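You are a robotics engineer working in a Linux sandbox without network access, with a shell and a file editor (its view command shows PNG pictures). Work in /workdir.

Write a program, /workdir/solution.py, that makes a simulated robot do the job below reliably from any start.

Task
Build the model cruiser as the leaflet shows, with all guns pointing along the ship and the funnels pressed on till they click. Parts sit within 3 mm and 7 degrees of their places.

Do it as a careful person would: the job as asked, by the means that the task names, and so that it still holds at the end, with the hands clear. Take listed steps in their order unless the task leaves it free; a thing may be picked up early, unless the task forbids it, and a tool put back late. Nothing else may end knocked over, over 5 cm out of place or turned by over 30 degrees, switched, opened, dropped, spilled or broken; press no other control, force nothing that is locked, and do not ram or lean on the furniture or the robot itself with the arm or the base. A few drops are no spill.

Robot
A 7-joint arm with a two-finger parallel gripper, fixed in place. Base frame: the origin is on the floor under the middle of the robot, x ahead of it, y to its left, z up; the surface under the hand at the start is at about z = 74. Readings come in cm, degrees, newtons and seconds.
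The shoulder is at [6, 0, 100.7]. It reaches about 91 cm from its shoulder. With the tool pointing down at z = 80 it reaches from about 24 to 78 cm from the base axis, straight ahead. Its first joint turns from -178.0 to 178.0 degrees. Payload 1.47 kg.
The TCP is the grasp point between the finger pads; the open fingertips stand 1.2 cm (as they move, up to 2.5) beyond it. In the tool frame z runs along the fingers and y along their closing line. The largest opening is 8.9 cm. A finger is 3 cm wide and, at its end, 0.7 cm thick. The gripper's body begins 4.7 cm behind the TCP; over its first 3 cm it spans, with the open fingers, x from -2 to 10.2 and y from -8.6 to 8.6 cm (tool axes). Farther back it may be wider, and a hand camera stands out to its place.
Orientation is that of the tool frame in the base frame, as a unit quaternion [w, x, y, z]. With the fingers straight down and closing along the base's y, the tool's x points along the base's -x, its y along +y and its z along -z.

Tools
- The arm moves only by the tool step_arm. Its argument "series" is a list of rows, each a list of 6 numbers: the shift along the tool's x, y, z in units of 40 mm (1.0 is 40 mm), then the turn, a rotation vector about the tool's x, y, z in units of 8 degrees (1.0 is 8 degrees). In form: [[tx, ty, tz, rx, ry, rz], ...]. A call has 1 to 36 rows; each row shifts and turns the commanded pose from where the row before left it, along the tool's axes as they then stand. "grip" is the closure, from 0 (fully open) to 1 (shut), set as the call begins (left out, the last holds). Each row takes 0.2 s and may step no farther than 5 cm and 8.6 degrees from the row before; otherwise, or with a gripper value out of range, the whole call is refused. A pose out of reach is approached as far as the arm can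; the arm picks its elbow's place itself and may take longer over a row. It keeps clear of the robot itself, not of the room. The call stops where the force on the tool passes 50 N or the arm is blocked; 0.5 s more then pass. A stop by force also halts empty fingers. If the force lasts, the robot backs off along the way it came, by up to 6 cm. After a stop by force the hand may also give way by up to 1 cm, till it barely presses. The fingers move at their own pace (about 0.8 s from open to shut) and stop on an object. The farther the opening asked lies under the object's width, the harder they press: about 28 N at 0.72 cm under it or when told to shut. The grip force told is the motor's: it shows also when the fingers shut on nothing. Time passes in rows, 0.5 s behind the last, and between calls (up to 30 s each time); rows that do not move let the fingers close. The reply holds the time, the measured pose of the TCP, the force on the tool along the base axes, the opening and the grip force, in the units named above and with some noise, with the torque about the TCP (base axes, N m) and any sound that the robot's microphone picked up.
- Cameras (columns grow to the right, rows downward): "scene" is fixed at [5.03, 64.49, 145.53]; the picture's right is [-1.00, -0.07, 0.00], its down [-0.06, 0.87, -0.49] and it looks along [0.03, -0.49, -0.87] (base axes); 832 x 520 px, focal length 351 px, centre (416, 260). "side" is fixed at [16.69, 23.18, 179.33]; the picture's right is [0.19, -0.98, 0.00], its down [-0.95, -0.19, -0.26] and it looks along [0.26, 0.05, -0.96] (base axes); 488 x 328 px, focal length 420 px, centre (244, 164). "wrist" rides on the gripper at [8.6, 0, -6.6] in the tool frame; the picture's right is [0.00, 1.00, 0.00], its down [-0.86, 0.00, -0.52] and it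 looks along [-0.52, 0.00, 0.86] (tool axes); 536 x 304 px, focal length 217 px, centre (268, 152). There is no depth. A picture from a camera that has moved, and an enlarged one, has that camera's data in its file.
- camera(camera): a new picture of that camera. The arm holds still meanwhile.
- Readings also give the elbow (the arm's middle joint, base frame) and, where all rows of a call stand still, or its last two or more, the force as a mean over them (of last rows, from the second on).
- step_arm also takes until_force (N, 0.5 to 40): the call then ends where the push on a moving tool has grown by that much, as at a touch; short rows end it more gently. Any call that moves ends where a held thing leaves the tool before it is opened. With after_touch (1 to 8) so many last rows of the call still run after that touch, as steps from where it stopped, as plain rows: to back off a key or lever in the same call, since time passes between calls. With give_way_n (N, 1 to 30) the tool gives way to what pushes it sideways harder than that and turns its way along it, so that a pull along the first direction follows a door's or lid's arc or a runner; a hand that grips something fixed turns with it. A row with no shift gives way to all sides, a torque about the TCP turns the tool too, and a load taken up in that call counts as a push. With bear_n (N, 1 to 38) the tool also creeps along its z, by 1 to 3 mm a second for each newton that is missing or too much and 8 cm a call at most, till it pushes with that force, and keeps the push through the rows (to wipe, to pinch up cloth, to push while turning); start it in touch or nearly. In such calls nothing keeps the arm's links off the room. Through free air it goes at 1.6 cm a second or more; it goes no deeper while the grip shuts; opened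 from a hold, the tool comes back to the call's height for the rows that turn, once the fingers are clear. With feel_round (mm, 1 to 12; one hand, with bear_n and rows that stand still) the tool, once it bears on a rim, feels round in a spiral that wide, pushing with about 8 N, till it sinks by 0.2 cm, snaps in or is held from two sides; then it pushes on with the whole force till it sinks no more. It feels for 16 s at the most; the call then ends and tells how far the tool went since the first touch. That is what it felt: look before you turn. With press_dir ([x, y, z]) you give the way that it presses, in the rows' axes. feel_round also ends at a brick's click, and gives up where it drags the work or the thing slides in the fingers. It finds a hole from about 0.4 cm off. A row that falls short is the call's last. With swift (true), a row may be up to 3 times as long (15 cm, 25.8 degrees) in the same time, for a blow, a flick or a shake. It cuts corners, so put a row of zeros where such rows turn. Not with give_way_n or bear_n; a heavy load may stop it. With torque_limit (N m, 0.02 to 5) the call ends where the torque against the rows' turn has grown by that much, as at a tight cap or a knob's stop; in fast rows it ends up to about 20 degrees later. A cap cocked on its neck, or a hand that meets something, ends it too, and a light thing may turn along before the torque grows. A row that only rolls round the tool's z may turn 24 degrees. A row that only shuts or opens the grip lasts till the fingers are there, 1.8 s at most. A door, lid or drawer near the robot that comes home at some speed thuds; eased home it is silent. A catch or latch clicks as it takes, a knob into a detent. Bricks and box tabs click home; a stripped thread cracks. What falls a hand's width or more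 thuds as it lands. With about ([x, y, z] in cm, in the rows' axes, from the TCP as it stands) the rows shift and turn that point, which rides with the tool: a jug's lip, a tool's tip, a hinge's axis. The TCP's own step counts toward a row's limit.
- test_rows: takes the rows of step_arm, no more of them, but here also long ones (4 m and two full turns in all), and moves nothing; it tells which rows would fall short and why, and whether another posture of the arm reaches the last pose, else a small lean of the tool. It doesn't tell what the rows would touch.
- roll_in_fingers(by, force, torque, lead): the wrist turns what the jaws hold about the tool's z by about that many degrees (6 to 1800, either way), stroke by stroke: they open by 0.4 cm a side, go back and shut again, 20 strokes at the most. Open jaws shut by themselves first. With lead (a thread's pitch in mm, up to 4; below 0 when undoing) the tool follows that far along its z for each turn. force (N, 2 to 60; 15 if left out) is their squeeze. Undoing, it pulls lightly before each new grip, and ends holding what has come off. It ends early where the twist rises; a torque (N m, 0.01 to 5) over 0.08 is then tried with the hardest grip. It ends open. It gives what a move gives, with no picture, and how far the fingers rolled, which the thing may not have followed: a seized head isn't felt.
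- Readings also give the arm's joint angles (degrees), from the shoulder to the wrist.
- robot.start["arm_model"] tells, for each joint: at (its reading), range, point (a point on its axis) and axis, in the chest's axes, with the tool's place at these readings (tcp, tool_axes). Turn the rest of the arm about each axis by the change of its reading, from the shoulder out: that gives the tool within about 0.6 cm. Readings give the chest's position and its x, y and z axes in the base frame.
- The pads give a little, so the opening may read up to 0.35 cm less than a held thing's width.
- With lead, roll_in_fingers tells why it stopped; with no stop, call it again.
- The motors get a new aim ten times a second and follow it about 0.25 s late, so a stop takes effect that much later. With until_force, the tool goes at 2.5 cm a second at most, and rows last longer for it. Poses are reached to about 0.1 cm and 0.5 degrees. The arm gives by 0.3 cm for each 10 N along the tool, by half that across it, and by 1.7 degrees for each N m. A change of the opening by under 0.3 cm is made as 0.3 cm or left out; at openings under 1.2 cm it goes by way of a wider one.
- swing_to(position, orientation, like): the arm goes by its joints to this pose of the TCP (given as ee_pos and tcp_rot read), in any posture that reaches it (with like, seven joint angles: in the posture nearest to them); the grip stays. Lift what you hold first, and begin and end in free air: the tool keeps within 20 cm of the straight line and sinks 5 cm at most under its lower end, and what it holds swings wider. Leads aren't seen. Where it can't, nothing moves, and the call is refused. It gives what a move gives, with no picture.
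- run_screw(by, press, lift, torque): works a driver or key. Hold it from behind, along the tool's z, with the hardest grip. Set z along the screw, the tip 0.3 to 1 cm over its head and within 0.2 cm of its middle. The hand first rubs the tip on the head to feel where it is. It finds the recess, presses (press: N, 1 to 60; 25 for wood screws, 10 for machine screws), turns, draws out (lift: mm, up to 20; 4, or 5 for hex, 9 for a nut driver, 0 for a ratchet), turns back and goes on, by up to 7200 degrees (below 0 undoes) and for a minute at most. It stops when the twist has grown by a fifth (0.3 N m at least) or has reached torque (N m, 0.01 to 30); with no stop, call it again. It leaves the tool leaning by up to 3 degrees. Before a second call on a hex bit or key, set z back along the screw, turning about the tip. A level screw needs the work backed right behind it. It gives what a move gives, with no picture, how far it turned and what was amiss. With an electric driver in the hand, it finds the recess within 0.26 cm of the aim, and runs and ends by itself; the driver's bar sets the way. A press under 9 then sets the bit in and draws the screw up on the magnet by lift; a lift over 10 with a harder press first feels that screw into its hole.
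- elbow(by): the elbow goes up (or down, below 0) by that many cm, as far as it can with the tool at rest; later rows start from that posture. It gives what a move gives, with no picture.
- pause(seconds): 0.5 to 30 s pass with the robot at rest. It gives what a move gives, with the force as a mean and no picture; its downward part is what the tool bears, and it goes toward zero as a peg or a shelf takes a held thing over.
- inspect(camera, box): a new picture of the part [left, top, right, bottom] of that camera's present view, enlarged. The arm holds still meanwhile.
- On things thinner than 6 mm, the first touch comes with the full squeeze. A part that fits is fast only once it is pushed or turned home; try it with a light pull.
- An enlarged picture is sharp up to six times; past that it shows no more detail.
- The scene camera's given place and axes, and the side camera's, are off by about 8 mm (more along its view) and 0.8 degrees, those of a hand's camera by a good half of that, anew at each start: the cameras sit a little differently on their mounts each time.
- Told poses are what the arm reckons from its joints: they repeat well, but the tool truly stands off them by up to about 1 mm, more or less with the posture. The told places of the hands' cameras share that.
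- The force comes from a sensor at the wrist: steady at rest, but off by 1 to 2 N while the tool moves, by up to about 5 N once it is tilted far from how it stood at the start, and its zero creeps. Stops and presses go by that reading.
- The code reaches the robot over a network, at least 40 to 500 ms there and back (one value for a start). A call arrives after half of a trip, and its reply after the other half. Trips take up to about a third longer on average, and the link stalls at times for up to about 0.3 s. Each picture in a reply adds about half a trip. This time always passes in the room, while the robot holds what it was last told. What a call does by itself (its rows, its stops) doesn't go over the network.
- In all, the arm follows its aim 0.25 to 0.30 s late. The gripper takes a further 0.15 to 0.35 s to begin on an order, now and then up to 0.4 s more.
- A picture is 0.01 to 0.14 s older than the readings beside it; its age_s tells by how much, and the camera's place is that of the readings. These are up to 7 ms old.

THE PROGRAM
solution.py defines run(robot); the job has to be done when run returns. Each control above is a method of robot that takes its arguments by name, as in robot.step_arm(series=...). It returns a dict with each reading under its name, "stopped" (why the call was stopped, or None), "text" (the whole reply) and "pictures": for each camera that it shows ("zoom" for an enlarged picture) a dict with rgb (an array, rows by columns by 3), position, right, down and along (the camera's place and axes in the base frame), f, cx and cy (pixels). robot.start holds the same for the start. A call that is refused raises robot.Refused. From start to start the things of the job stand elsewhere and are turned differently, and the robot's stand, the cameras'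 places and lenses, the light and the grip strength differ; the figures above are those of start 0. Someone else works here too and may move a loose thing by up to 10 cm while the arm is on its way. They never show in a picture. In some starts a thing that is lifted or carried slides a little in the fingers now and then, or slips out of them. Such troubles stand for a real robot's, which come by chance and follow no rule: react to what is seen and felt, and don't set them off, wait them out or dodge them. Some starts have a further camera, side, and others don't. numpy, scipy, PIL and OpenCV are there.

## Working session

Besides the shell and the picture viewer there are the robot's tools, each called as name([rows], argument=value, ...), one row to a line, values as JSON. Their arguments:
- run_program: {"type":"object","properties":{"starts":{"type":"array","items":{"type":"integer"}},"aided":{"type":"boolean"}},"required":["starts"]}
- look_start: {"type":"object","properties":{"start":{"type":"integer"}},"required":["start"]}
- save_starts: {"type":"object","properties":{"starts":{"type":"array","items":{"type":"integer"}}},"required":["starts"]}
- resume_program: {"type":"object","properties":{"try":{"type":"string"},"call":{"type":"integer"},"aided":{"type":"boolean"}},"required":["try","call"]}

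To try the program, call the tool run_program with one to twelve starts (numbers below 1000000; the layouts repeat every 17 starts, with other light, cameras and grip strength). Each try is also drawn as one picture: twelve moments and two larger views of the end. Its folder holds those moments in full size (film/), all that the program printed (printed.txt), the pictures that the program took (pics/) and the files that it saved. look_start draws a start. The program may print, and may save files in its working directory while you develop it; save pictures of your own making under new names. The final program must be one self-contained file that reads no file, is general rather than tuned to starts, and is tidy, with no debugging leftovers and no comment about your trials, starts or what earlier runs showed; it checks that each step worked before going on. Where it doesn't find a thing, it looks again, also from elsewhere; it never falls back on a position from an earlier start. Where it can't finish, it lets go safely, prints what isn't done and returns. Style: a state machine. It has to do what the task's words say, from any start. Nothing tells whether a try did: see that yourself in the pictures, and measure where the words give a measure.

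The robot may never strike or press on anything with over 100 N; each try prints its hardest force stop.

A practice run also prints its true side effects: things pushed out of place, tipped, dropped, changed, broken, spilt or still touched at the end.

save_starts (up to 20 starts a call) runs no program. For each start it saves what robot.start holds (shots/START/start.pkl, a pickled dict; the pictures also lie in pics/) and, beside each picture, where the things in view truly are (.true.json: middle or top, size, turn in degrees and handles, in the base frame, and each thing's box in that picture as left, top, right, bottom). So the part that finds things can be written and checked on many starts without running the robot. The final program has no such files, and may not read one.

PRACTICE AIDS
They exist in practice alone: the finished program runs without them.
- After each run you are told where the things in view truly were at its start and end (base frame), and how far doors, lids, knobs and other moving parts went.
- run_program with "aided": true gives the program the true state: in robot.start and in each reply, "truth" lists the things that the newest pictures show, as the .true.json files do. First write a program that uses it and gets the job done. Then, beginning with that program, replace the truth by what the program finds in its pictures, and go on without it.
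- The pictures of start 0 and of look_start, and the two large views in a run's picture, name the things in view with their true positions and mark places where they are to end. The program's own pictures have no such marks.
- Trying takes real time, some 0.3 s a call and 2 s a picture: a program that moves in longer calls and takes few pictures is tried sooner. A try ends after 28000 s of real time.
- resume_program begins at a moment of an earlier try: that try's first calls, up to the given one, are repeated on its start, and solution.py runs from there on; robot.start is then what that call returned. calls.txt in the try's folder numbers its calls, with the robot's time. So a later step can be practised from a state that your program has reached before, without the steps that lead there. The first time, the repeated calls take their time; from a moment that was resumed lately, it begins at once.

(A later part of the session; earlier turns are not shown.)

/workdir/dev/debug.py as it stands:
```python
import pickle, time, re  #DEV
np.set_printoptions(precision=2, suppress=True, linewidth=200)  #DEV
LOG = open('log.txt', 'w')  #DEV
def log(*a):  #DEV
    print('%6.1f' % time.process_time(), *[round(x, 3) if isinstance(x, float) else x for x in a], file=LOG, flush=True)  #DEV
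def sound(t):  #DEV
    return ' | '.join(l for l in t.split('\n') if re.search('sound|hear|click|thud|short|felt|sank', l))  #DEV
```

View /workdir/v/m.png

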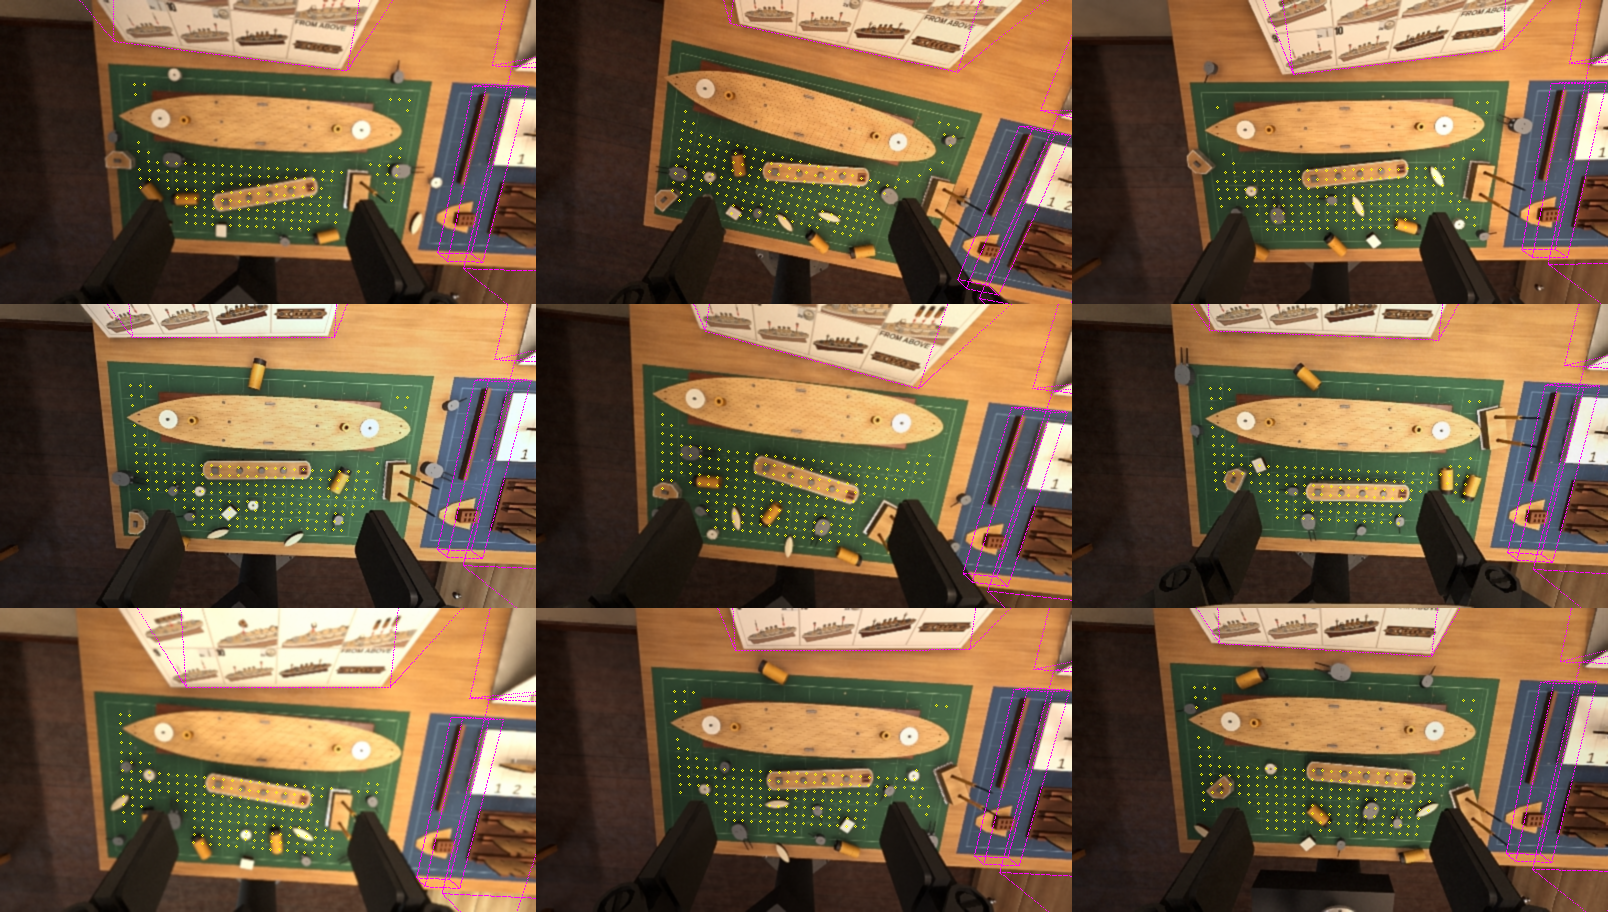

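```bash
cd /workdir && ls dev runs && wc -l dev/*.py && cat dev/build.sh
```

```text
dev:
arm.py
bench.py
build.sh
cal0.pkl
debug.py
e1.py
e2.py
e3.py
geom.py
head.py
kin.py
measure_parts.py
models.py
mont.py
off.py
offsurvey.py
survey.py
vis.py
xlib.py

runs:
002_start1
003_start0
004_start0
005_start0
006_start0
007_start0
008_start0
009_start0
009_start1
009_start2
009_start3
010_start0
011_start1
012_start1
013_start17
013_start18
013_start19
013_start20
013_start21
013_start22
013_start23
013_start24
013_start25
   97 dev/arm.py
  112 dev/bench.py
    7 dev/debug.py
   43 dev/e1.py
   20 dev/e2.py
   16 dev/e3.py
  201 dev/geom.py
   10 dev/head.py
   97 dev/kin.py
   49 dev/measure_parts.py
  160 dev/models.py
   11 dev/mont.py
   36 dev/off.py
   18 dev/offsurvey.py
  138 dev/survey.py
  197 dev/vis.py
   47 dev/xlib.py
 1259 total
#!/bin/bash
# usage: build.sh [final] modules...
cd /workdir/dev
if [ "$1" = final ]; then shift; cat head.py geom.py models.py kin.py vis.py arm.py "$@" | grep -v '#DEV' > ../solution.py
else cat head.py debug.py geom.py models.py kin.py vis.py arm.py "$@" > ../solution.py; fi
python3 -m py_compile ../solution.py && wc -l ../solution.py
```

```bash
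cd /workdir/dev && cat head.py debug.py geom.py models.py
```

```text
import functools
import itertools
import math
from collections import namedtuple

import cv2
import numpy as np
from scipy import fft, ndimage, optimize, spatial
from scipy.spatial.transform import Rotation

import pickle, time, re  #DEV
np.set_printoptions(precision=2, suppress=True, linewidth=200)  #DEV
LOG = open('log.txt', 'w')  #DEV
def log(*a):  #DEV
    print('%6.1f' % time.process_time(), *[round(x, 3) if isinstance(x, float) else x for x in a], file=LOG, flush=True)  #DEV
def sound(t):  #DEV
    return ' | '.join(l for l in t.split('\n') if re.search('sound|hear|click|thud|short|felt|sank', l))  #DEV
# ---------------------------------------------------------------- geometry

DEG = math.pi / 180
UP = np.array([0.0, 0.0, 1.0])


def unit(v):
    v = np.asarray(v, float)
    return v / (np.linalg.norm(v, axis=-1, keepdims=True) + 1e-12)


def turn(axis, degrees):
    return Rotation.from_rotvec(unit(axis) * degrees * DEG).as_matrix()


def pose(position=(0, 0, 0), rotation=None):
    T = np.eye(4)
    T[:3, 3] = position
    if rotation is not None:
        T[:3, :3] = rotation
    return T


def flat(x, y, z, yaw=0.0):
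    return pose((x, y, z), turn(UP, yaw))


def inv(T):
    return pose(-T[:3, :3].T @ T[:3, 3], T[:3, :3].T)


def apply(T, points):
    return np.asarray(points, float) @ T[:3, :3].T + T[:3, 3]


def shifted(T, by):
    return pose(T[:3, 3] + by, T[:3, :3])


def nudge(six):
    """The pose for a shift (cm) and a rotation vector (degrees)."""
    return pose(six[:3], Rotation.from_rotvec(np.asarray(six[3:]) * DEG).as_matrix())


def moved(T, pivot, six):
    """A pose turned about a point and then shifted, both in the outer frame's axes."""
    return shifted(nudge(six) @ shifted(T, -pivot), pivot)


def six_of(T):
    return np.r_[T[:3, 3], Rotation.from_matrix(T[:3, :3]).as_rotvec() / DEG]


def heading(v):
    return math.atan2(v[1], v[0]) / DEG


def angle(a, b):
    return math.acos(float(np.clip(unit(a) @ unit(b), -1, 1))) / DEG


def wrap(degrees):
    return (degrees + 180.0) % 360.0 - 180.0


def circle(r, n=24):
    a = np.arange(n) * 2 * math.pi / n
    return np.c_[r * np.cos(a), r * np.sin(a)]


def rectangle(a, b):
    return np.array([(a, -b), (a, b), (-a, b), (-a, -b)], float)


def mirrored(half):
    """A closed outline from its half with y >= 0, given from +x to -x."""
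    return np.array(list(half) + [(x, -y) for x, y in half[::-1] if y > 0], float)


class Solid:
    """A convex body made of outlines stacked along z, with its edges and face planes."""

    def __init__(self, layers, place=None, paint=None, seen=True):
        rings = np.array([np.c_[xy, np.full(len(xy), z)] for xy, z in layers])
        after = np.roll(rings, -1, axis=1)
        side = unit(np.cross(after[1:] - rings[:-1], rings[1:] - after[:-1]))
        cap = np.broadcast_to(UP, (1,) + side.shape[1:])
        level = np.concatenate([-cap, side, cap])
        edges = [np.stack([rings, after, level[:-1], level[1:]], 2),
                 np.stack([rings[:-1], rings[1:], side, np.roll(side, 1, axis=1)], 2)]
        edges = np.concatenate([e.reshape(-1, 4, 3) for e in edges])
        normals = np.concatenate([side.reshape(-1, 3), [-UP, UP]])
        place = np.eye(4) if place is None else place
        self.edges = edges @ place[:3, :3].T
        self.edges[:, :2] += place[:3, 3]
        self.corners = apply(place, rings.reshape(-1, 3))
        self.normals = normals @ place[:3, :3].T
        self.offsets = (self.corners @ self.normals.T).max(0)
        self.low, self.high = self.corners.min(0), self.corners.max(0)
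        self.paint, self.seen = paint, seen

    def gap(self, points):
        """A lower bound of the distance to each point, below 0 inside."""
        return (points @ self.normals.T - self.offsets).max(1)

    def hides(self, eye, points):
        ray = eye - points
        near, far = (self.low - 0.01 - points) / (ray + 1e-9), (self.high + 0.01 - points) / (ray + 1e-9)
        maybe = np.minimum(near, far).max(1).clip(0) < np.maximum(near, far).min(1).clip(None, 1)
        if maybe.any():
            rate = ray[maybe] @ self.normals.T + 1e-9
            t = (self.offsets - 0.012 - points[maybe] @ self.normals.T) / rate
            maybe[maybe] = np.where(rate < 0, t, 0).max(1).clip(0) < np.where(rate > 0, t, 1).min(1).clip(None, 1)
        return maybe


def prism(outline, low, high, place=None, paint=None, seen=True):
    return Solid([(outline, low), (outline, high)], place, paint, seen)


def lathe(profile, place=None, paint=None, n=24, seen=True):
    return Solid([(circle(r, n), z) for r, z in profile], place, paint, seen)


def box(low, high, paint=None, seen=False):
    (x0, y0, z0), (x1, y1, z1) = np.minimum(low, high), np.maximum(low, high)
    return prism(np.array([(x1, y0), (x1, y1), (x0, y1), (x0, y0)]), z0, z1, None, paint, seen)


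def mark(outline, z, place=None, facing=1):
    """The edges of a figure that is drawn on a face."""
    ring = np.c_[outline, np.full(len(outline), z)]
    normal = np.broadcast_to(facing * UP, ring.shape)
    edges = np.stack([ring, np.roll(ring, -1, axis=0), normal, normal], 1)
    if place is not None:
        edges = edges @ place[:3, :3].T
        edges[:, :2] += place[:3, 3]
    return edges


class Shape:
    """Solids and marks, with points along the edges that a camera can see."""

    def __init__(self, solids, marks=(), spacing=0.12):
        self.solids = solids
        self.corners = np.concatenate([s.corners for s in solids])
        self.low, self.high = self.corners.min(0), self.corners.max(0)
        self.middle = (self.low + self.high) / 2
        self.radius = np.linalg.norm(self.corners - self.middle, axis=1).max()
        edges = np.concatenate([s.edges for s in solids if s.seen] + list(marks) + [np.zeros((0, 4, 3))])
        run = edges[:, 1] - edges[:, 0]
        counts = np.ceil(np.linalg.norm(run, axis=1) / spacing).astype(int)
        index = np.repeat(np.arange(len(edges)), counts)
        share = (np.arange(len(index)) - (np.cumsum(counts) - counts)[index] + 0.5) / counts[index]
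        self.points = edges[index, 0] + run[index] * share[:, None]
        self.tangents = unit(run[index])
        self.lengths = np.linalg.norm(run[index], axis=1) / counts[index]
        self.faces = edges[index, 2:]
        bend = (self.faces[:, 0] * self.faces[:, 1]).sum(1)
        self.sharp = (bend < 0.6) | (bend > 0.999999)

    def cloud(self):
        """Points along all edges, for keeping clear of the shape."""
        edges = np.concatenate([s.edges for s in self.solids])
        counts = 2 + (np.linalg.norm(edges[:, 1] - edges[:, 0], axis=1) / 0.3).astype(int)
        points = np.concatenate([np.linspace(e[0], e[1], n) for e, n in zip(edges, counts)])
        return points[np.unique((points / 0.25).round(), axis=0, return_index=True)[1]]

    def hides(self, eye, points):
        hidden = np.zeros(len(points), bool)
        if (np.linalg.norm(np.cross(unit(points - eye), self.middle - eye), axis=1) < self.radius).any():
            for solid in self.solids:
                hidden |= solid.hides(eye, points)
        return hidden

    def visible(self, eye):
        """Indices of the edge points in sight from eye (in the shape's frame)."""
        front = np.einsum('nkj,nj->nk', self.faces, eye - self.points) > 0
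        index = np.flatnonzero((front[:, 0] ^ front[:, 1]) | (front.all(1) & self.sharp))
        return index[~self.hides(eye, self.points[index])]

    def gap(self, points, within=2.0):
        """The least distance to the points, as far as it is under within."""
        least = within
        points = points[((points > self.low - within) & (points < self.high + within)).all(1)]
        for solid in self.solids if len(points) else ():
            near = points[((points > solid.low - least) & (points < solid.high + least)).all(1)] \
                if least > 0 else points[((points > solid.low) & (points < solid.high)).all(1)]
            if len(near):
                least = min(least, solid.gap(near).min())
        return least


def gap_between(a, place_a, b, place_b, within):
    """The distance between two placed shapes, as far as it is under within."""
    T = inv(place_a) @ place_b
    least = a.gap(apply(T, b.cloud), within)
    return b.gap(apply(inv(T), a.cloud), least) if least > 0 else least


# ---------------------------------------------------------------- the kit
# A part's frame has its origin in the middle of its foot, z up and x toward the stern.

TABLE = 74.0
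DECK = 7.0  # above the table

# Where the pads may close: the closing line's heading, its middle (x, y), the width there,
# the range of z that they may touch, and how much worse it is than the plainest grip.
Grip = namedtuple('Grip', 'heading middle width span cost')

# folds: in how many turns about z the part looks the same; lead: the height of what it goes onto.
Kind = namedtuple('Kind', 'name shape grips folds lead')


def oval(a, b):
    points = circle(1.0, 16).round(9)
    return np.sign(points) * np.abs(points) ** 0.8 * (a, b)


def stud(a, b, low, high, chamfer, place=None):
    return Solid([(rectangle(a, b), 0), (rectangle(a, b), low), (rectangle(a - chamfer, b - chamfer), high)],
                 place, 'grey')


def peg(x, y, z=0.0):
    return lathe([(0.24, 0), (0.24, 0.4), (0.125, 0.6)], pose((x, y, z)), 'grey', 12)


def all_round(width, span):
    return [Grip(a, (0, 0), width, span, 0.0) for a in range(0, 180, 15)]


def turret(name, a, b, height, guns, gun_height, mantlet, muzzle, slants):
    body = oval(a, b)
    solids = [prism(body, 0, height, paint='grey')]
    for y in guns:
        gun = pose((0, y, gun_height), turn((0, 1, 0), -88))
        solids += [lathe([(0.3, a - 0.1), (0.24, mantlet)], gun, n=12),
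                   lathe([(0.18, mantlet), (0.125, muzzle)], gun, n=12),
                   lathe([(0.21, 0), (0.21, 0.16)], pose((0.2, y, height)), n=12)]
    grips = [Grip(90, (0, 0), 2 * b, (0, height), 0.0),
             Grip(0, ((a - muzzle) / 2, 0), a + muzzle, (gun_height - 0.3, height), 5.0)]
    for slant, cost in slants:
        width = np.ptp(body @ (math.sin(slant * DEG), math.cos(slant * DEG)))
        grips += [Grip(90 + side * slant, (0, 0), width, (0, height), cost) for side in (-1, 1)]
    return Kind(name, Shape(solids), grips, 1, 0.6)


def lifeboat():
    quarter = [(2.66, 0), (2.12, 0.41), (1.46, 0.635), (0.71, 0.77)]
    rim = mirrored(quarter + [(0, 0.81)] + [(-x, y) for x, y in quarter[::-1]])
    solids = [prism(rim * (0.98, 0.97), 0, 1.15, paint='brown'),
              Solid([(rim, 1.15), (rim, 1.22), (rim * (0.77, 0.06), 1.49)], paint='white')]
    grips = [Grip(90, (0, 0), 1.6, (0, 1.2), 0.0), Grip(0, (0, 0), 5.3, (0, 1.2), 3.0)]
    return Kind('lifeboat', Shape(solids), grips, 2, 0.4)


def deckhouse():
    def outline(inset):
        end = [(11.17 - inset, 0.55 - 0.3 * inset), (10.79 - 0.7 * inset, 1.25 - 0.65 * inset),
               (10.19 - 0.45 * inset, 1.94 - inset)]
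        return mirrored(end + [(-x, y) for x, y in end[::-1]])

    solids = [prism(outline(0), 0, 2.19, paint='wood'), stud(0.7, 0.8, 0.35, 0.5, 0.1, pose((-8.6, 0, 2.19))),
              prism(rectangle(0.76, 0.9), 0, 0.56, pose((9.65, 0, 2.19)))]
    solids += [lathe([(0.69, 0), (0.69, 0.44), (0.58, 0.6)], pose((x, 0, 2.19)), 'grey') for x in FUNNEL_SEATS]
    grips = [Grip(90, (x, 0), 3.88, (0, 2.19), 0.15 * abs(x)) for x in (0, -4.7, 4.7)]
    return Kind('deckhouse', Shape(solids, [mark(outline(0.138), 2.19)], 0.2), grips, 1, 0.6)


def bridge():
    def outline(inset):
        return mirrored([(1.6 - inset, 2.6 - inset), (-0.4 + 0.42 * inset, 2.6 - inset),
                         (-1.9 + inset, 1.0 - 0.42 * inset)])

    solids = [prism(outline(0), 0, 1.59, paint='wood'), stud(0.4, 0.7, 0.35, 0.5, 0.1, pose((0, 0, 1.59)))]
    grips = [Grip(0, (-0.15, 0), 3.5, (0, 1.59), 0.0), Grip(90, (0.4, 0), 5.2, (0, 1.59), 0.3)]
    return Kind('bridge', Shape(solids, [mark(outline(0.138), 1.59)]), grips, 1, 0.5)


def wheelhouse():
    solids = [prism(rectangle(1.0, 1.3), 0, 1.6, paint='brown'),
              prism(rectangle(1.08, 1.38), 1.6, 1.7, paint='white')]
    grips = [Grip(0, (0, 0), 2.14, (0, 1.7), 0.0), Grip(90, (0, 0), 2.74, (0, 1.7), 0.2)]
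    return Kind('wheelhouse', Shape(solids), grips, 2, 0.5)


def funnel():
    solids = [lathe([(1.2, 0), (1.2, 4.4)], paint='yellow', n=32),
              lathe([(1.24, 4.4), (1.24, 5.4)], paint='black', n=32)]
    marks = [mark(circle(0.73), 0, facing=-1), mark(circle(1.04), 5.4)]
    return Kind('funnel', Shape(solids, marks), all_round(2.4, (2.0, 4.4)), 24, 0.6)


def mast():
    solids = [lathe([(0.24, 0), (0.345, 0.2), (0.345, 8.2)], paint='yellow', n=16),
              lathe([(0.19, 8.2), (0.19, 11.6), (0.07, 12.2)], paint='black', n=16)]
    return Kind('mast', Shape(solids), all_round(0.69, (5.8, 8.2)), 24, 1.6)


def lookout_tub():
    solids = [lathe([(0.77, 0), (1.1, 0.22), (1.1, 1.23)], paint='white')]
    marks = [mark(circle(0.95), 1.23), mark(circle(0.235, 12), 0, facing=-1)]
    return Kind('lookout tub', Shape(solids, marks), all_round(2.15, (0.22, 1.23)), 24, 4.0)


def hull():
    half = [(25.1, 0), (24.9, 0.55), (24.5, 1.02), (24, 1.43), (23, 2.02), (22, 2.47), (21, 2.82), (20, 3.13),
            (18, 3.58), (16, 3.91), (14, 4.15), (12, 4.33), (8, 4.53), (4, 4.61), (0, 4.62), (-4, 4.6),
            (-8, 4.47), (-10, 4.33), (-12, 4.14), (-14, 3.85), (-16, 3.47), (-18, 2.98), (-20, 2.36),
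            (-21, 1.99), (-22, 1.58), (-23, 1.13), (-24, 0.62), (-25.1, 0)]
    solids = [prism(mirrored(half), -DECK, 0, paint='wood', seen=False), box((-20.5, -5.2, -DECK), (21, 5.2, 1 - DECK)),
              peg(-7, 0), peg(8.5, 0)]
    marks = [mark(mirrored(half), 0)]
    for side in (-1, 1):
        solids += [peg(-8, 3.3 * side), peg(8, 3.3 * side), peg(17.6 * side, 0, 0.4),
                   stud(0.9, 0.21, 0.28, 0.4, 0.1, pose((0, 3.4 * side, 0))),
                   lathe([(1.6, 0), (1.6, 0.4)], pose((17.6 * side, 0, 0)), 'white', 32),
                   lathe([(0.7, 0), (0.7, 1.6)], pose((13.1 * side, 0, 0)), 'yellow')]
        marks.append(mark(circle(0.365), 1.6, pose((13.1 * side, 0, 0))))
    return Kind('hull', Shape(solids, marks, 0.25), [], 1, 0)


def holder():
    solids = [prism(rectangle(2.1, 4.35), 0, 0.3), prism(rectangle(1.8, 4.0), 0.3, 2.5, paint='wood')]
    return Kind('mast holder', Shape(solids, spacing=0.2), [], 2, 0)


FUNNEL_SEATS = (-3.5, 1.0, 5.5)
FUNNEL_LYING = 1.125  # the height of its axis
MAST_HOLES = (pose((0, -2.4, 0.4)), pose((0, 2.4, 0.4)))
SMALL_TURRET = turret('small turret', 1.1, 0.95, 1.45, [0], 0.85, 1.5, 3.2, [(28, 1.5)])
TWIN_TURRET = turret('twin turret', 1.9, 1.5, 1.67, [-0.55, 0.55], 0.96, 2.3, 5.19, [(26, 2.5)])
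LIFEBOAT, DECKHOUSE, BRIDGE, WHEELHOUSE = lifeboat(), deckhouse(), bridge(), wheelhouse()
FUNNEL, MAST, TUB, HULL, HOLDER = funnel(), mast(), lookout_tub(), hull(), holder()

# The leaflet's steps: each seat is a kind of part, the seat or hull that it stands on, and where.
Seat = namedtuple('Seat', 'name kind base offset')
SEATS = [
    Seat('fore small turret, port', SMALL_TURRET, 'hull', flat(-8, -3.3, 0)),
    Seat('fore small turret, starboard', SMALL_TURRET, 'hull', flat(-8, 3.3, 0)),
    Seat('aft small turret, port', SMALL_TURRET, 'hull', flat(8, -3.3, 0, 180)),
    Seat('aft small turret, starboard', SMALL_TURRET, 'hull', flat(8, 3.3, 0, 180)),
    Seat('port lifeboat', LIFEBOAT, 'hull', flat(0, -3.4, 0)),
    Seat('starboard lifeboat', LIFEBOAT, 'hull', flat(0, 3.4, 0)),
    Seat('fore twin turret', TWIN_TURRET, 'hull', flat(-17.6, 0, 0.4)),
    Seat('aft twin turret', TWIN_TURRET, 'hull', flat(17.6, 0, 0.4, 180)),
    Seat('deckhouse', DECKHOUSE, 'hull', flat(0, 0, 0)),
    Seat('bridge', BRIDGE, 'deckhouse', flat(-8.6, 0, 2.19)),
    Seat('wheelhouse', WHEELHOUSE, 'bridge', flat(0, 0, 1.59)),
    Seat('fore funnel', FUNNEL, 'deckhouse', flat(FUNNEL_SEATS[0], 0, 2.19)),
    Seat('middle funnel', FUNNEL, 'deckhouse', flat(FUNNEL_SEATS[1], 0, 2.19)),
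    Seat('aft funnel', FUNNEL, 'deckhouse', flat(FUNNEL_SEATS[2], 0, 2.19)),
    Seat('fore mast', MAST, 'hull', flat(-13.1, 0, 0)),
    Seat('aft mast', MAST, 'hull', flat(13.1, 0, 0)),
    Seat('fore lookout tub', TUB, 'fore mast', flat(0, 0, 8.2)),
    Seat('aft lookout tub', TUB, 'aft mast', flat(0, 0, 8.2)),
]
```

```bash
cd /workdir/dev && cat kin.py vis.py
```

```text
# ---------------------------------------------------------------- the arm's build

SHOULDER = np.array([6.0, 0.0, 100.7])
UPPER_ARM, FOREARM = math.hypot(5.25, 29.3), math.hypot(7.75, 34.25)
FOREARM_KINK = math.atan2(7.75, 34.25)
FULL_STRETCH = 64.4
WRIST_OFFSET, HAND_LENGTH = 7.6, 24.68
LINK_RADIUS = 6.0
WIDEST = 8.88
PAD_HALF, PAD_LENGTH = 1.5, 3.9
CAMERA = pose((8.6, 0, -6.6), np.array([[0, -0.8559, -0.5173], [1, 0, 0], [0, -0.5173, 0.8559]]))


def fingertip(opening):
    """How far the fingertips stand beyond the TCP."""
    return math.sqrt(5.5 ** 2 - (opening / 2 - 0.89) ** 2) - 3.0


@functools.lru_cache(None)
def hand_shape(tenths, whole):
    inner, tip = tenths / 20, fingertip(tenths / 10)
    solids = [box((-2.6, -5.4, -4.5), (2.6, 5.4, -8)), box((-5.8, -5.5, -7.5), (4, 5.5, -16)),
              box((7.4, -1.8, -6.0), (10.9, 1.8, -10.2)), box((3.5, -1.8, -9), (10, 1.8, -13)),
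              lathe([(4.3, -26), (4.3, -16)], n=8, seen=False)] if whole else []
    for side in (-1, 1):
        def slab(half, near, far):
            return rectangle(half, (far - near) / 2) + (0, side * (far + near) / 2)

        link = 0.75 * inner + 5.6
        solids += [prism(slab(PAD_HALF, inner, inner + 0.7), tip - PAD_LENGTH, tip, seen=False),
                   prism(slab(0.85, inner + 0.5, inner + 1.25), tip - 4.0, tip - 0.55, seen=False),
                   Solid([(slab(1.5, inner, link), -5.6), (slab(1.5, inner, link), -4.0),
                          (slab(1.5, inner, inner + 2.0), tip - 3.9)], seen=False)]
    return Shape(solids)


def hand(opening, whole=True):
    """The gripper with its camera, or the fingers alone, in the tool's frame."""
    return hand_shape(int(round(10 * min(max(opening, 0), WIDEST))), whole)


class Posture:
    """The arm with its elbow up, for a stack of tool poses; strain is infinite where it cannot do it."""

    def __init__(self, poses):
        poses = np.asarray(poses).reshape(-1, 4, 4)
        along = poses[:, :3, 2]
        self.flange = poses[:, :3, 3] - HAND_LENGTH * along
        forearm = unit((self.flange - SHOULDER) * (1, 1, 0))
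        for _ in range(8):
            offset = unit(forearm - (forearm * along).sum(1, keepdims=True) * along)
            self.wrist = self.flange - WRIST_OFFSET * offset
            reach = self.wrist - SHOULDER
            out = unit(reach * (1, 1, 0))
            self.stretch = np.linalg.norm(reach, axis=1)
            rise = np.arcsin(reach[:, 2] / self.stretch)
            upper, fore = (np.arccos(((a * a - b * b + self.stretch ** 2) / (2 * a * self.stretch)).clip(-1, 1))
                           for a, b in ((UPPER_ARM, FOREARM), (FOREARM, UPPER_ARM)))
            slope = rise - fore - FOREARM_KINK
            forearm = unit(forearm + out * np.cos(slope)[:, None] + UP * np.sin(slope)[:, None])
        self.elbow = SHOULDER + UPPER_ARM * (out * np.cos(rise + upper)[:, None] + UP * np.sin(rise + upper)[:, None])
        hinge, pitch = np.cross(UP, out), unit(np.cross(forearm, along))
        shoulder = math.pi / 2 - rise - upper - math.atan2(5.25, 29.3)
        self.joints = np.stack([
            np.arctan2(out[:, 1], out[:, 0]), shoulder, 0 * rise, math.pi / 2 - slope - shoulder,
            np.arctan2((np.cross(hinge, pitch) * forearm).sum(1), (hinge * pitch).sum(1)),
            np.arccos((forearm * along).sum(1).clip(-1, 1)),
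            np.arctan2(-(poses[:, :3, 0] * pitch).sum(1), -(poses[:, :3, 1] * pitch).sum(1))], 1) / DEG
        fold, roll, bend, twist = np.abs(self.joints[:, 3:]).T
        self.lean = np.arccos((-along[:, 2]).clip(-1, 1)) / DEG
        limits = [(self.stretch, 61.5, FULL_STRETCH), (fold, 155, 172), (roll, 55, 95), (-bend, -40, -18), (twist, 135, 166)]
        self.strain = sum(np.where(value > most, np.inf, 1.5 * ((value - easy) / (most - easy)).clip(0) ** 2)
                          for value, easy, most in limits)


def hand_pose(position, psi, lean=0.0):
    """The tool pointing down, its camera looking toward the heading psi, tipped camera-up by lean."""
    return pose(position, turn(UP, psi) @ np.diag([-1.0, 1, -1]) @ turn((0, 1, 0), lean))


def polar(T):
    """A tool pose as bearing, radius, height, lean (two numbers) and twist, all about the shoulder."""
    out = T[:3, 3] - SHOULDER
    bearing = heading(out)
    R = turn(UP, -bearing) @ T[:3, :3]
    lean = unit(np.cross(-UP, R[:, 2])) * angle(-UP, R[:, 2])
    level = Rotation.from_rotvec(-lean * DEG).as_matrix() @ R
    return np.array([bearing, math.hypot(*out[:2]), T[2, 3], lean[0], lean[1], heading(level[:, 0])])


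def from_polar(values):
    bearing, radius, height, lean_x, lean_y, twist = values
    about = turn(UP, bearing)
    lean = Rotation.from_rotvec(np.array([lean_x, lean_y, 0]) * DEG).as_matrix()
    return pose(SHOULDER * (1, 1, 0) + about @ (radius, 0, height), about @ lean @ turn(UP, twist) @ np.diag([1.0, -1, -1]))


# ---------------------------------------------------------------- seeing

class View:
    """A picture, with the camera's pose as told and as corrected, and the hand that shows in it."""

    def __init__(self, picture, mount=np.eye(4), opening=None):
        u, _, v = np.linalg.svd(np.c_[picture['right'], picture['down'], picture['along']])
        self.told = pose(picture['position'], u @ v)
        self.camera = self.told @ mount
        self.fingers = [] if opening is None else [(hand(opening, False), inv(CAMERA @ mount))]
        self.f = float(picture['f'])
        self.centre = np.array([picture['cx'], picture['cy']], float) - 0.5
        self.image = cv2.GaussianBlur(np.asarray(picture['rgb'], np.float32), (0, 0), 0.7)
        self.size = np.array(self.image.shape[1::-1])

    def pixels(self, points):
        """Where points of the camera's frame show."""
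        return self.centre + self.f * points[..., :2] / np.maximum(points[..., 2:], 0.5)

    def holds(self, pixels, margin=2.0):
        return ((pixels >= margin) & (pixels <= self.size - 1 - margin)).all(-1)

    def colours(self, pixels):
        pixels = np.asarray(pixels, np.float32)
        grid = pixels.reshape(len(pixels), -1, 2)
        found = cv2.remap(self.image, grid, None, cv2.INTER_LINEAR, borderMode=cv2.BORDER_REPLICATE)
        return found.reshape(pixels.shape[:-1] + (3,))

    def edges_across(self, pixels, normals, reach, keep=3):
        """The offsets and the strengths (0 to 1) of the clearest edges along each normal."""
        steps = np.arange(-reach - 2, reach + 3)
        sideways = normals[:, ::-1] * (1, -1)
        grid = (pixels[:, None, None] + steps[:, None, None] * normals[:, None, None]
                + np.array([-2.0, 0.0, 2.0])[:, None] * sideways[:, None, None])
        profile = self.colours(grid).mean(2)
        slope = np.linalg.norm(profile[:, 2:] - profile[:, :-2], axis=2)
        left, middle, right = slope[:, :-2], slope[:, 1:-1], slope[:, 2:]
        contrast = middle / (5.0 + 0.07 * profile[:, 2:-2].mean(2))
        contrast[(middle < left) | (middle <= right)] = 0
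        places = steps[2:-2] + (0.5 * (left - right) / np.minimum(left - 2 * middle + right, -1e-6)).clip(-1, 1)
        best = np.argsort(-contrast, axis=1)[:, :keep]
        contrast = np.take_along_axis(contrast, best, 1)
        return np.take_along_axis(places, best, 1), contrast ** 3 / (1 + contrast ** 3)

    def sighting(self, shape, place, others=()):
        back = inv(self.camera)
        return Sighting(self, shape, back @ place, self.fingers + [(t.shape, back @ t.place) for t in others])

    def unhidden(self, things):
        """A mask of the pixels that neither the hand nor these things take up."""
        mask = np.ones(self.image.shape[:2], np.uint8)
        for shape, place in self.fingers + [(t.shape, inv(self.camera) @ t.place) for t in things]:
            for solid in shape.solids:
                corners = apply(place, solid.corners)
                if corners[:, 2].min() > 0.5:
                    cv2.fillConvexPoly(mask, cv2.convexHull(self.pixels(corners).round().astype(np.int32)), 0)
        return mask


class Sighting:
    """A shape in a view: its pose in the camera's frame, and what may hide it (shapes with such poses)."""

    def __init__(self, view, shape, place, blockers=()):
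        self.view, self.shape, self.place, self.blockers = view, shape, place, blockers

    def in_sight(self, index):
        points = apply(self.place, self.shape.points[index])
        keep = self.view.holds(self.view.pixels(points), 3) & (points[:, 2] > 2)
        for shape, place in self.blockers:
            back = inv(place)
            if keep.any():
                keep[keep] = ~shape.hides(back[:3, 3], apply(back, points[keep]))
        return index[keep]

    def pixels(self, index):
        return self.view.pixels(apply(self.place, self.shape.points[index]))

    def samples(self):
        """The edge points in sight: indices, pixels, normals, lengths (px) and pixels per cm."""
        index = self.in_sight(self.shape.visible(inv(self.place)[:3, 3]))
        points = apply(self.place, self.shape.points[index])
        pixels = self.view.pixels(points)
        run = (self.view.pixels(points + 0.01 * self.shape.tangents[index] @ self.place[:3, :3].T) - pixels) / 0.01
        lengths = np.linalg.norm(run, axis=1) * self.shape.lengths[index]
        return index, pixels, unit(run)[:, ::-1] * (1, -1), lengths, self.view.f / points[:, 2]


class Fit:
    """Values that bring the edges of shapes onto those in the pictures.

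    model(values) gives the sightings; spread is how far each value is expected to lie from 0;
    reaches are the distances (cm) within which edges are looked for, round by round.
    """

    def __init__(self, model, spread, reaches, start=None):
        self.spread = np.asarray(spread, float)
        self.values = np.zeros(len(spread)) if start is None else np.array(start, float)
        self.error = self.spread.copy()
        self.match = self.length = 0.0
        for reach in reaches:
            self.improve(model, reach)

    def improve(self, model, reach):
        sightings = model(self.values)
        moved = [model(self.values + 1e-3 * e) for e in np.eye(len(self.values))]
        rows = []
        for k, sighting in enumerate(sightings):
            index, pixels, normals, lengths, scale = sighting.samples()
            if len(index):
                slopes = np.stack([((m[k].pixels(index) - pixels) * normals).sum(1) / 1e-3 for m in moved], 1)
                span = int(np.clip(reach * np.median(scale), 3, 60))
                offsets, strengths = sighting.view.edges_across(pixels, normals, span, 3 if span < 12 else 5)
                pad = ((0, 0), (0, 5 - offsets.shape[1]))
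                rows.append((slopes, np.pad(offsets, pad), np.pad(strengths, pad), lengths, scale,
                             np.full(len(index), span), np.full(len(index), k)))
        if not rows:
            self.match = self.length = 0.0
            return
        slopes, offsets, strengths, lengths, scale, span, owner = map(np.concatenate, zip(*rows))
        noise = np.hypot(0.6, 0.012 * scale)
        step = np.zeros(len(self.values))
        for share in (0.6, 0.6, 0.5, 0.4, 0.3, 0.3, 0.2, 0.2):
            width = np.maximum(share * span, noise)
            left = offsets - (slopes @ step)[:, None]
            odds = strengths * np.exp(-0.5 * (left / width[:, None]) ** 2)
            odds /= odds.sum(1, keepdims=True) + 0.25
            weight = lengths / (15.0 * noise * width)
            normal = (slopes * (weight * odds.sum(1))[:, None]).T @ slopes + np.diag(self.spread ** -2)
            pull = slopes.T @ (weight * (odds * offsets).sum(1)) - self.values / self.spread ** 2
            step = np.linalg.solve(normal, pull)
        self.values = self.values + step
        self.error = np.sqrt(np.diag(np.linalg.inv(normal)))
        left = offsets - (slopes @ step)[:, None]
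        found = (strengths * np.exp(-0.5 * (left / (1.6 * noise[:, None])) ** 2)).max(1)
        self.length = float((lengths / scale).sum())
        self.match = float((found * lengths / scale).sum() / self.length)
        self.matches = [float(np.average(found[owner == k], weights=lengths[owner == k])) if (owner == k).any()
                        else 0.0 for k in range(len(sightings))]


class Finder:
    """Looks for shapes in a view by the directions of their edges, on level planes over a region."""

    LAYER = 0.4

    def __init__(self, view, frame, low, high, scale, known=()):
        self.view, self.frame, self.low, self.scale = view, frame, np.array(low, float), scale
        self.size = [fft.next_fast_len(int(n)) for n in (np.array(high) - low)[::-1] * scale]
        self.grid = self.low + np.moveaxis(np.indices(self.size)[::-1], 0, -1) / scale
        self.mask = cv2.erode(view.unhidden(known), np.ones((5, 5), np.uint8), borderValue=0)
        self.fields = {}

    def field(self, layer):
        """The spectrum of the edges' doubled angles on one plane."""
        if layer not in self.fields:
            plane = np.dstack([self.grid, np.full(self.size, layer * self.LAYER)])
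            points = apply(inv(self.view.camera) @ self.frame, plane)
            pixels = self.view.pixels(points).astype(np.float32)
            usable = (cv2.remap(self.mask, pixels, None, cv2.INTER_NEAREST) > 0) & (points[..., 2] > 2)
            depth = np.median(points[usable][:, 2]) if usable.any() else 1e3
            picture = cv2.GaussianBlur(self.view.image, (0, 0), max(0.3, 0.4 * self.view.f / depth / self.scale))
            level = np.sqrt(cv2.remap(picture, pixels, None, cv2.INTER_LINEAR, borderMode=cv2.BORDER_REPLICATE))
            down, across = np.gradient(level, axis=(0, 1))
            real, imaginary, energy = (cv2.GaussianBlur(a.sum(2), (0, 0), 0.7) for a in
                                       (across ** 2 - down ** 2, 2 * across * down, across ** 2 + down ** 2))
            field = (real + 1j * imaginary) / (energy + 0.25) * usable
            self.fields[layer] = fft.fft2(field.astype(np.complex64))
        return self.fields[layer]

    def best(self, shape, rest, yaws, count, within=np.inf):
        """The best (score, pose) for a shape that has the pose rest, turned by one of the yaws."""
        index = shape.visible(apply(inv(rest), (0, 0, 1e4)))
        points, run = apply(rest, shape.points[index]), shape.tangents[index] @ rest[:3, :3].T
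        weights = -(run[:, 0] + 1j * run[:, 1]) ** 2 * shape.lengths[index]
        weights /= np.abs(weights).sum()
        layers = np.round(points[:, 2] / self.LAYER).astype(int)
        used = [k for k in set(layers) if np.abs(weights[layers == k]).sum() > 0.06]
        layers = np.array(used)[np.abs(layers[:, None] - used).argmin(1)]
        top, top_yaw = np.zeros(self.size, np.float32), np.zeros(self.size)
        for yaw in yaws:
            spin = np.exp(1j * yaw * DEG)
            spots = (points[:, 0] + 1j * points[:, 1]) * spin * self.scale
            cells = np.round([spots.imag, spots.real]).astype(int) % np.array(self.size)[:, None]
            spectrum = 0
            for layer in used:
                template = np.zeros(self.size, np.complex64)
                np.add.at(template, tuple(cells[:, layers == layer]), weights[layers == layer] * spin ** 2)
                spectrum = spectrum + self.field(layer) * fft.fft2(template).conj()
            score = fft.ifft2(spectrum).real
            top_yaw[score > top] = yaw
            top = np.maximum(top, score)
        top[np.linalg.norm(self.grid, axis=2) > within] = 0
        peaks = np.argwhere((top == ndimage.maximum_filter(top, int(1.5 * self.scale) | 1)) & (top > 0.08))
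        peaks = sorted(map(tuple, peaks), key=lambda cell: -top[cell])[:count]
        return [(float(top[cell]), self.frame @ flat(*self.grid[cell], 0, top_yaw[cell]) @ rest) for cell in peaks]
```

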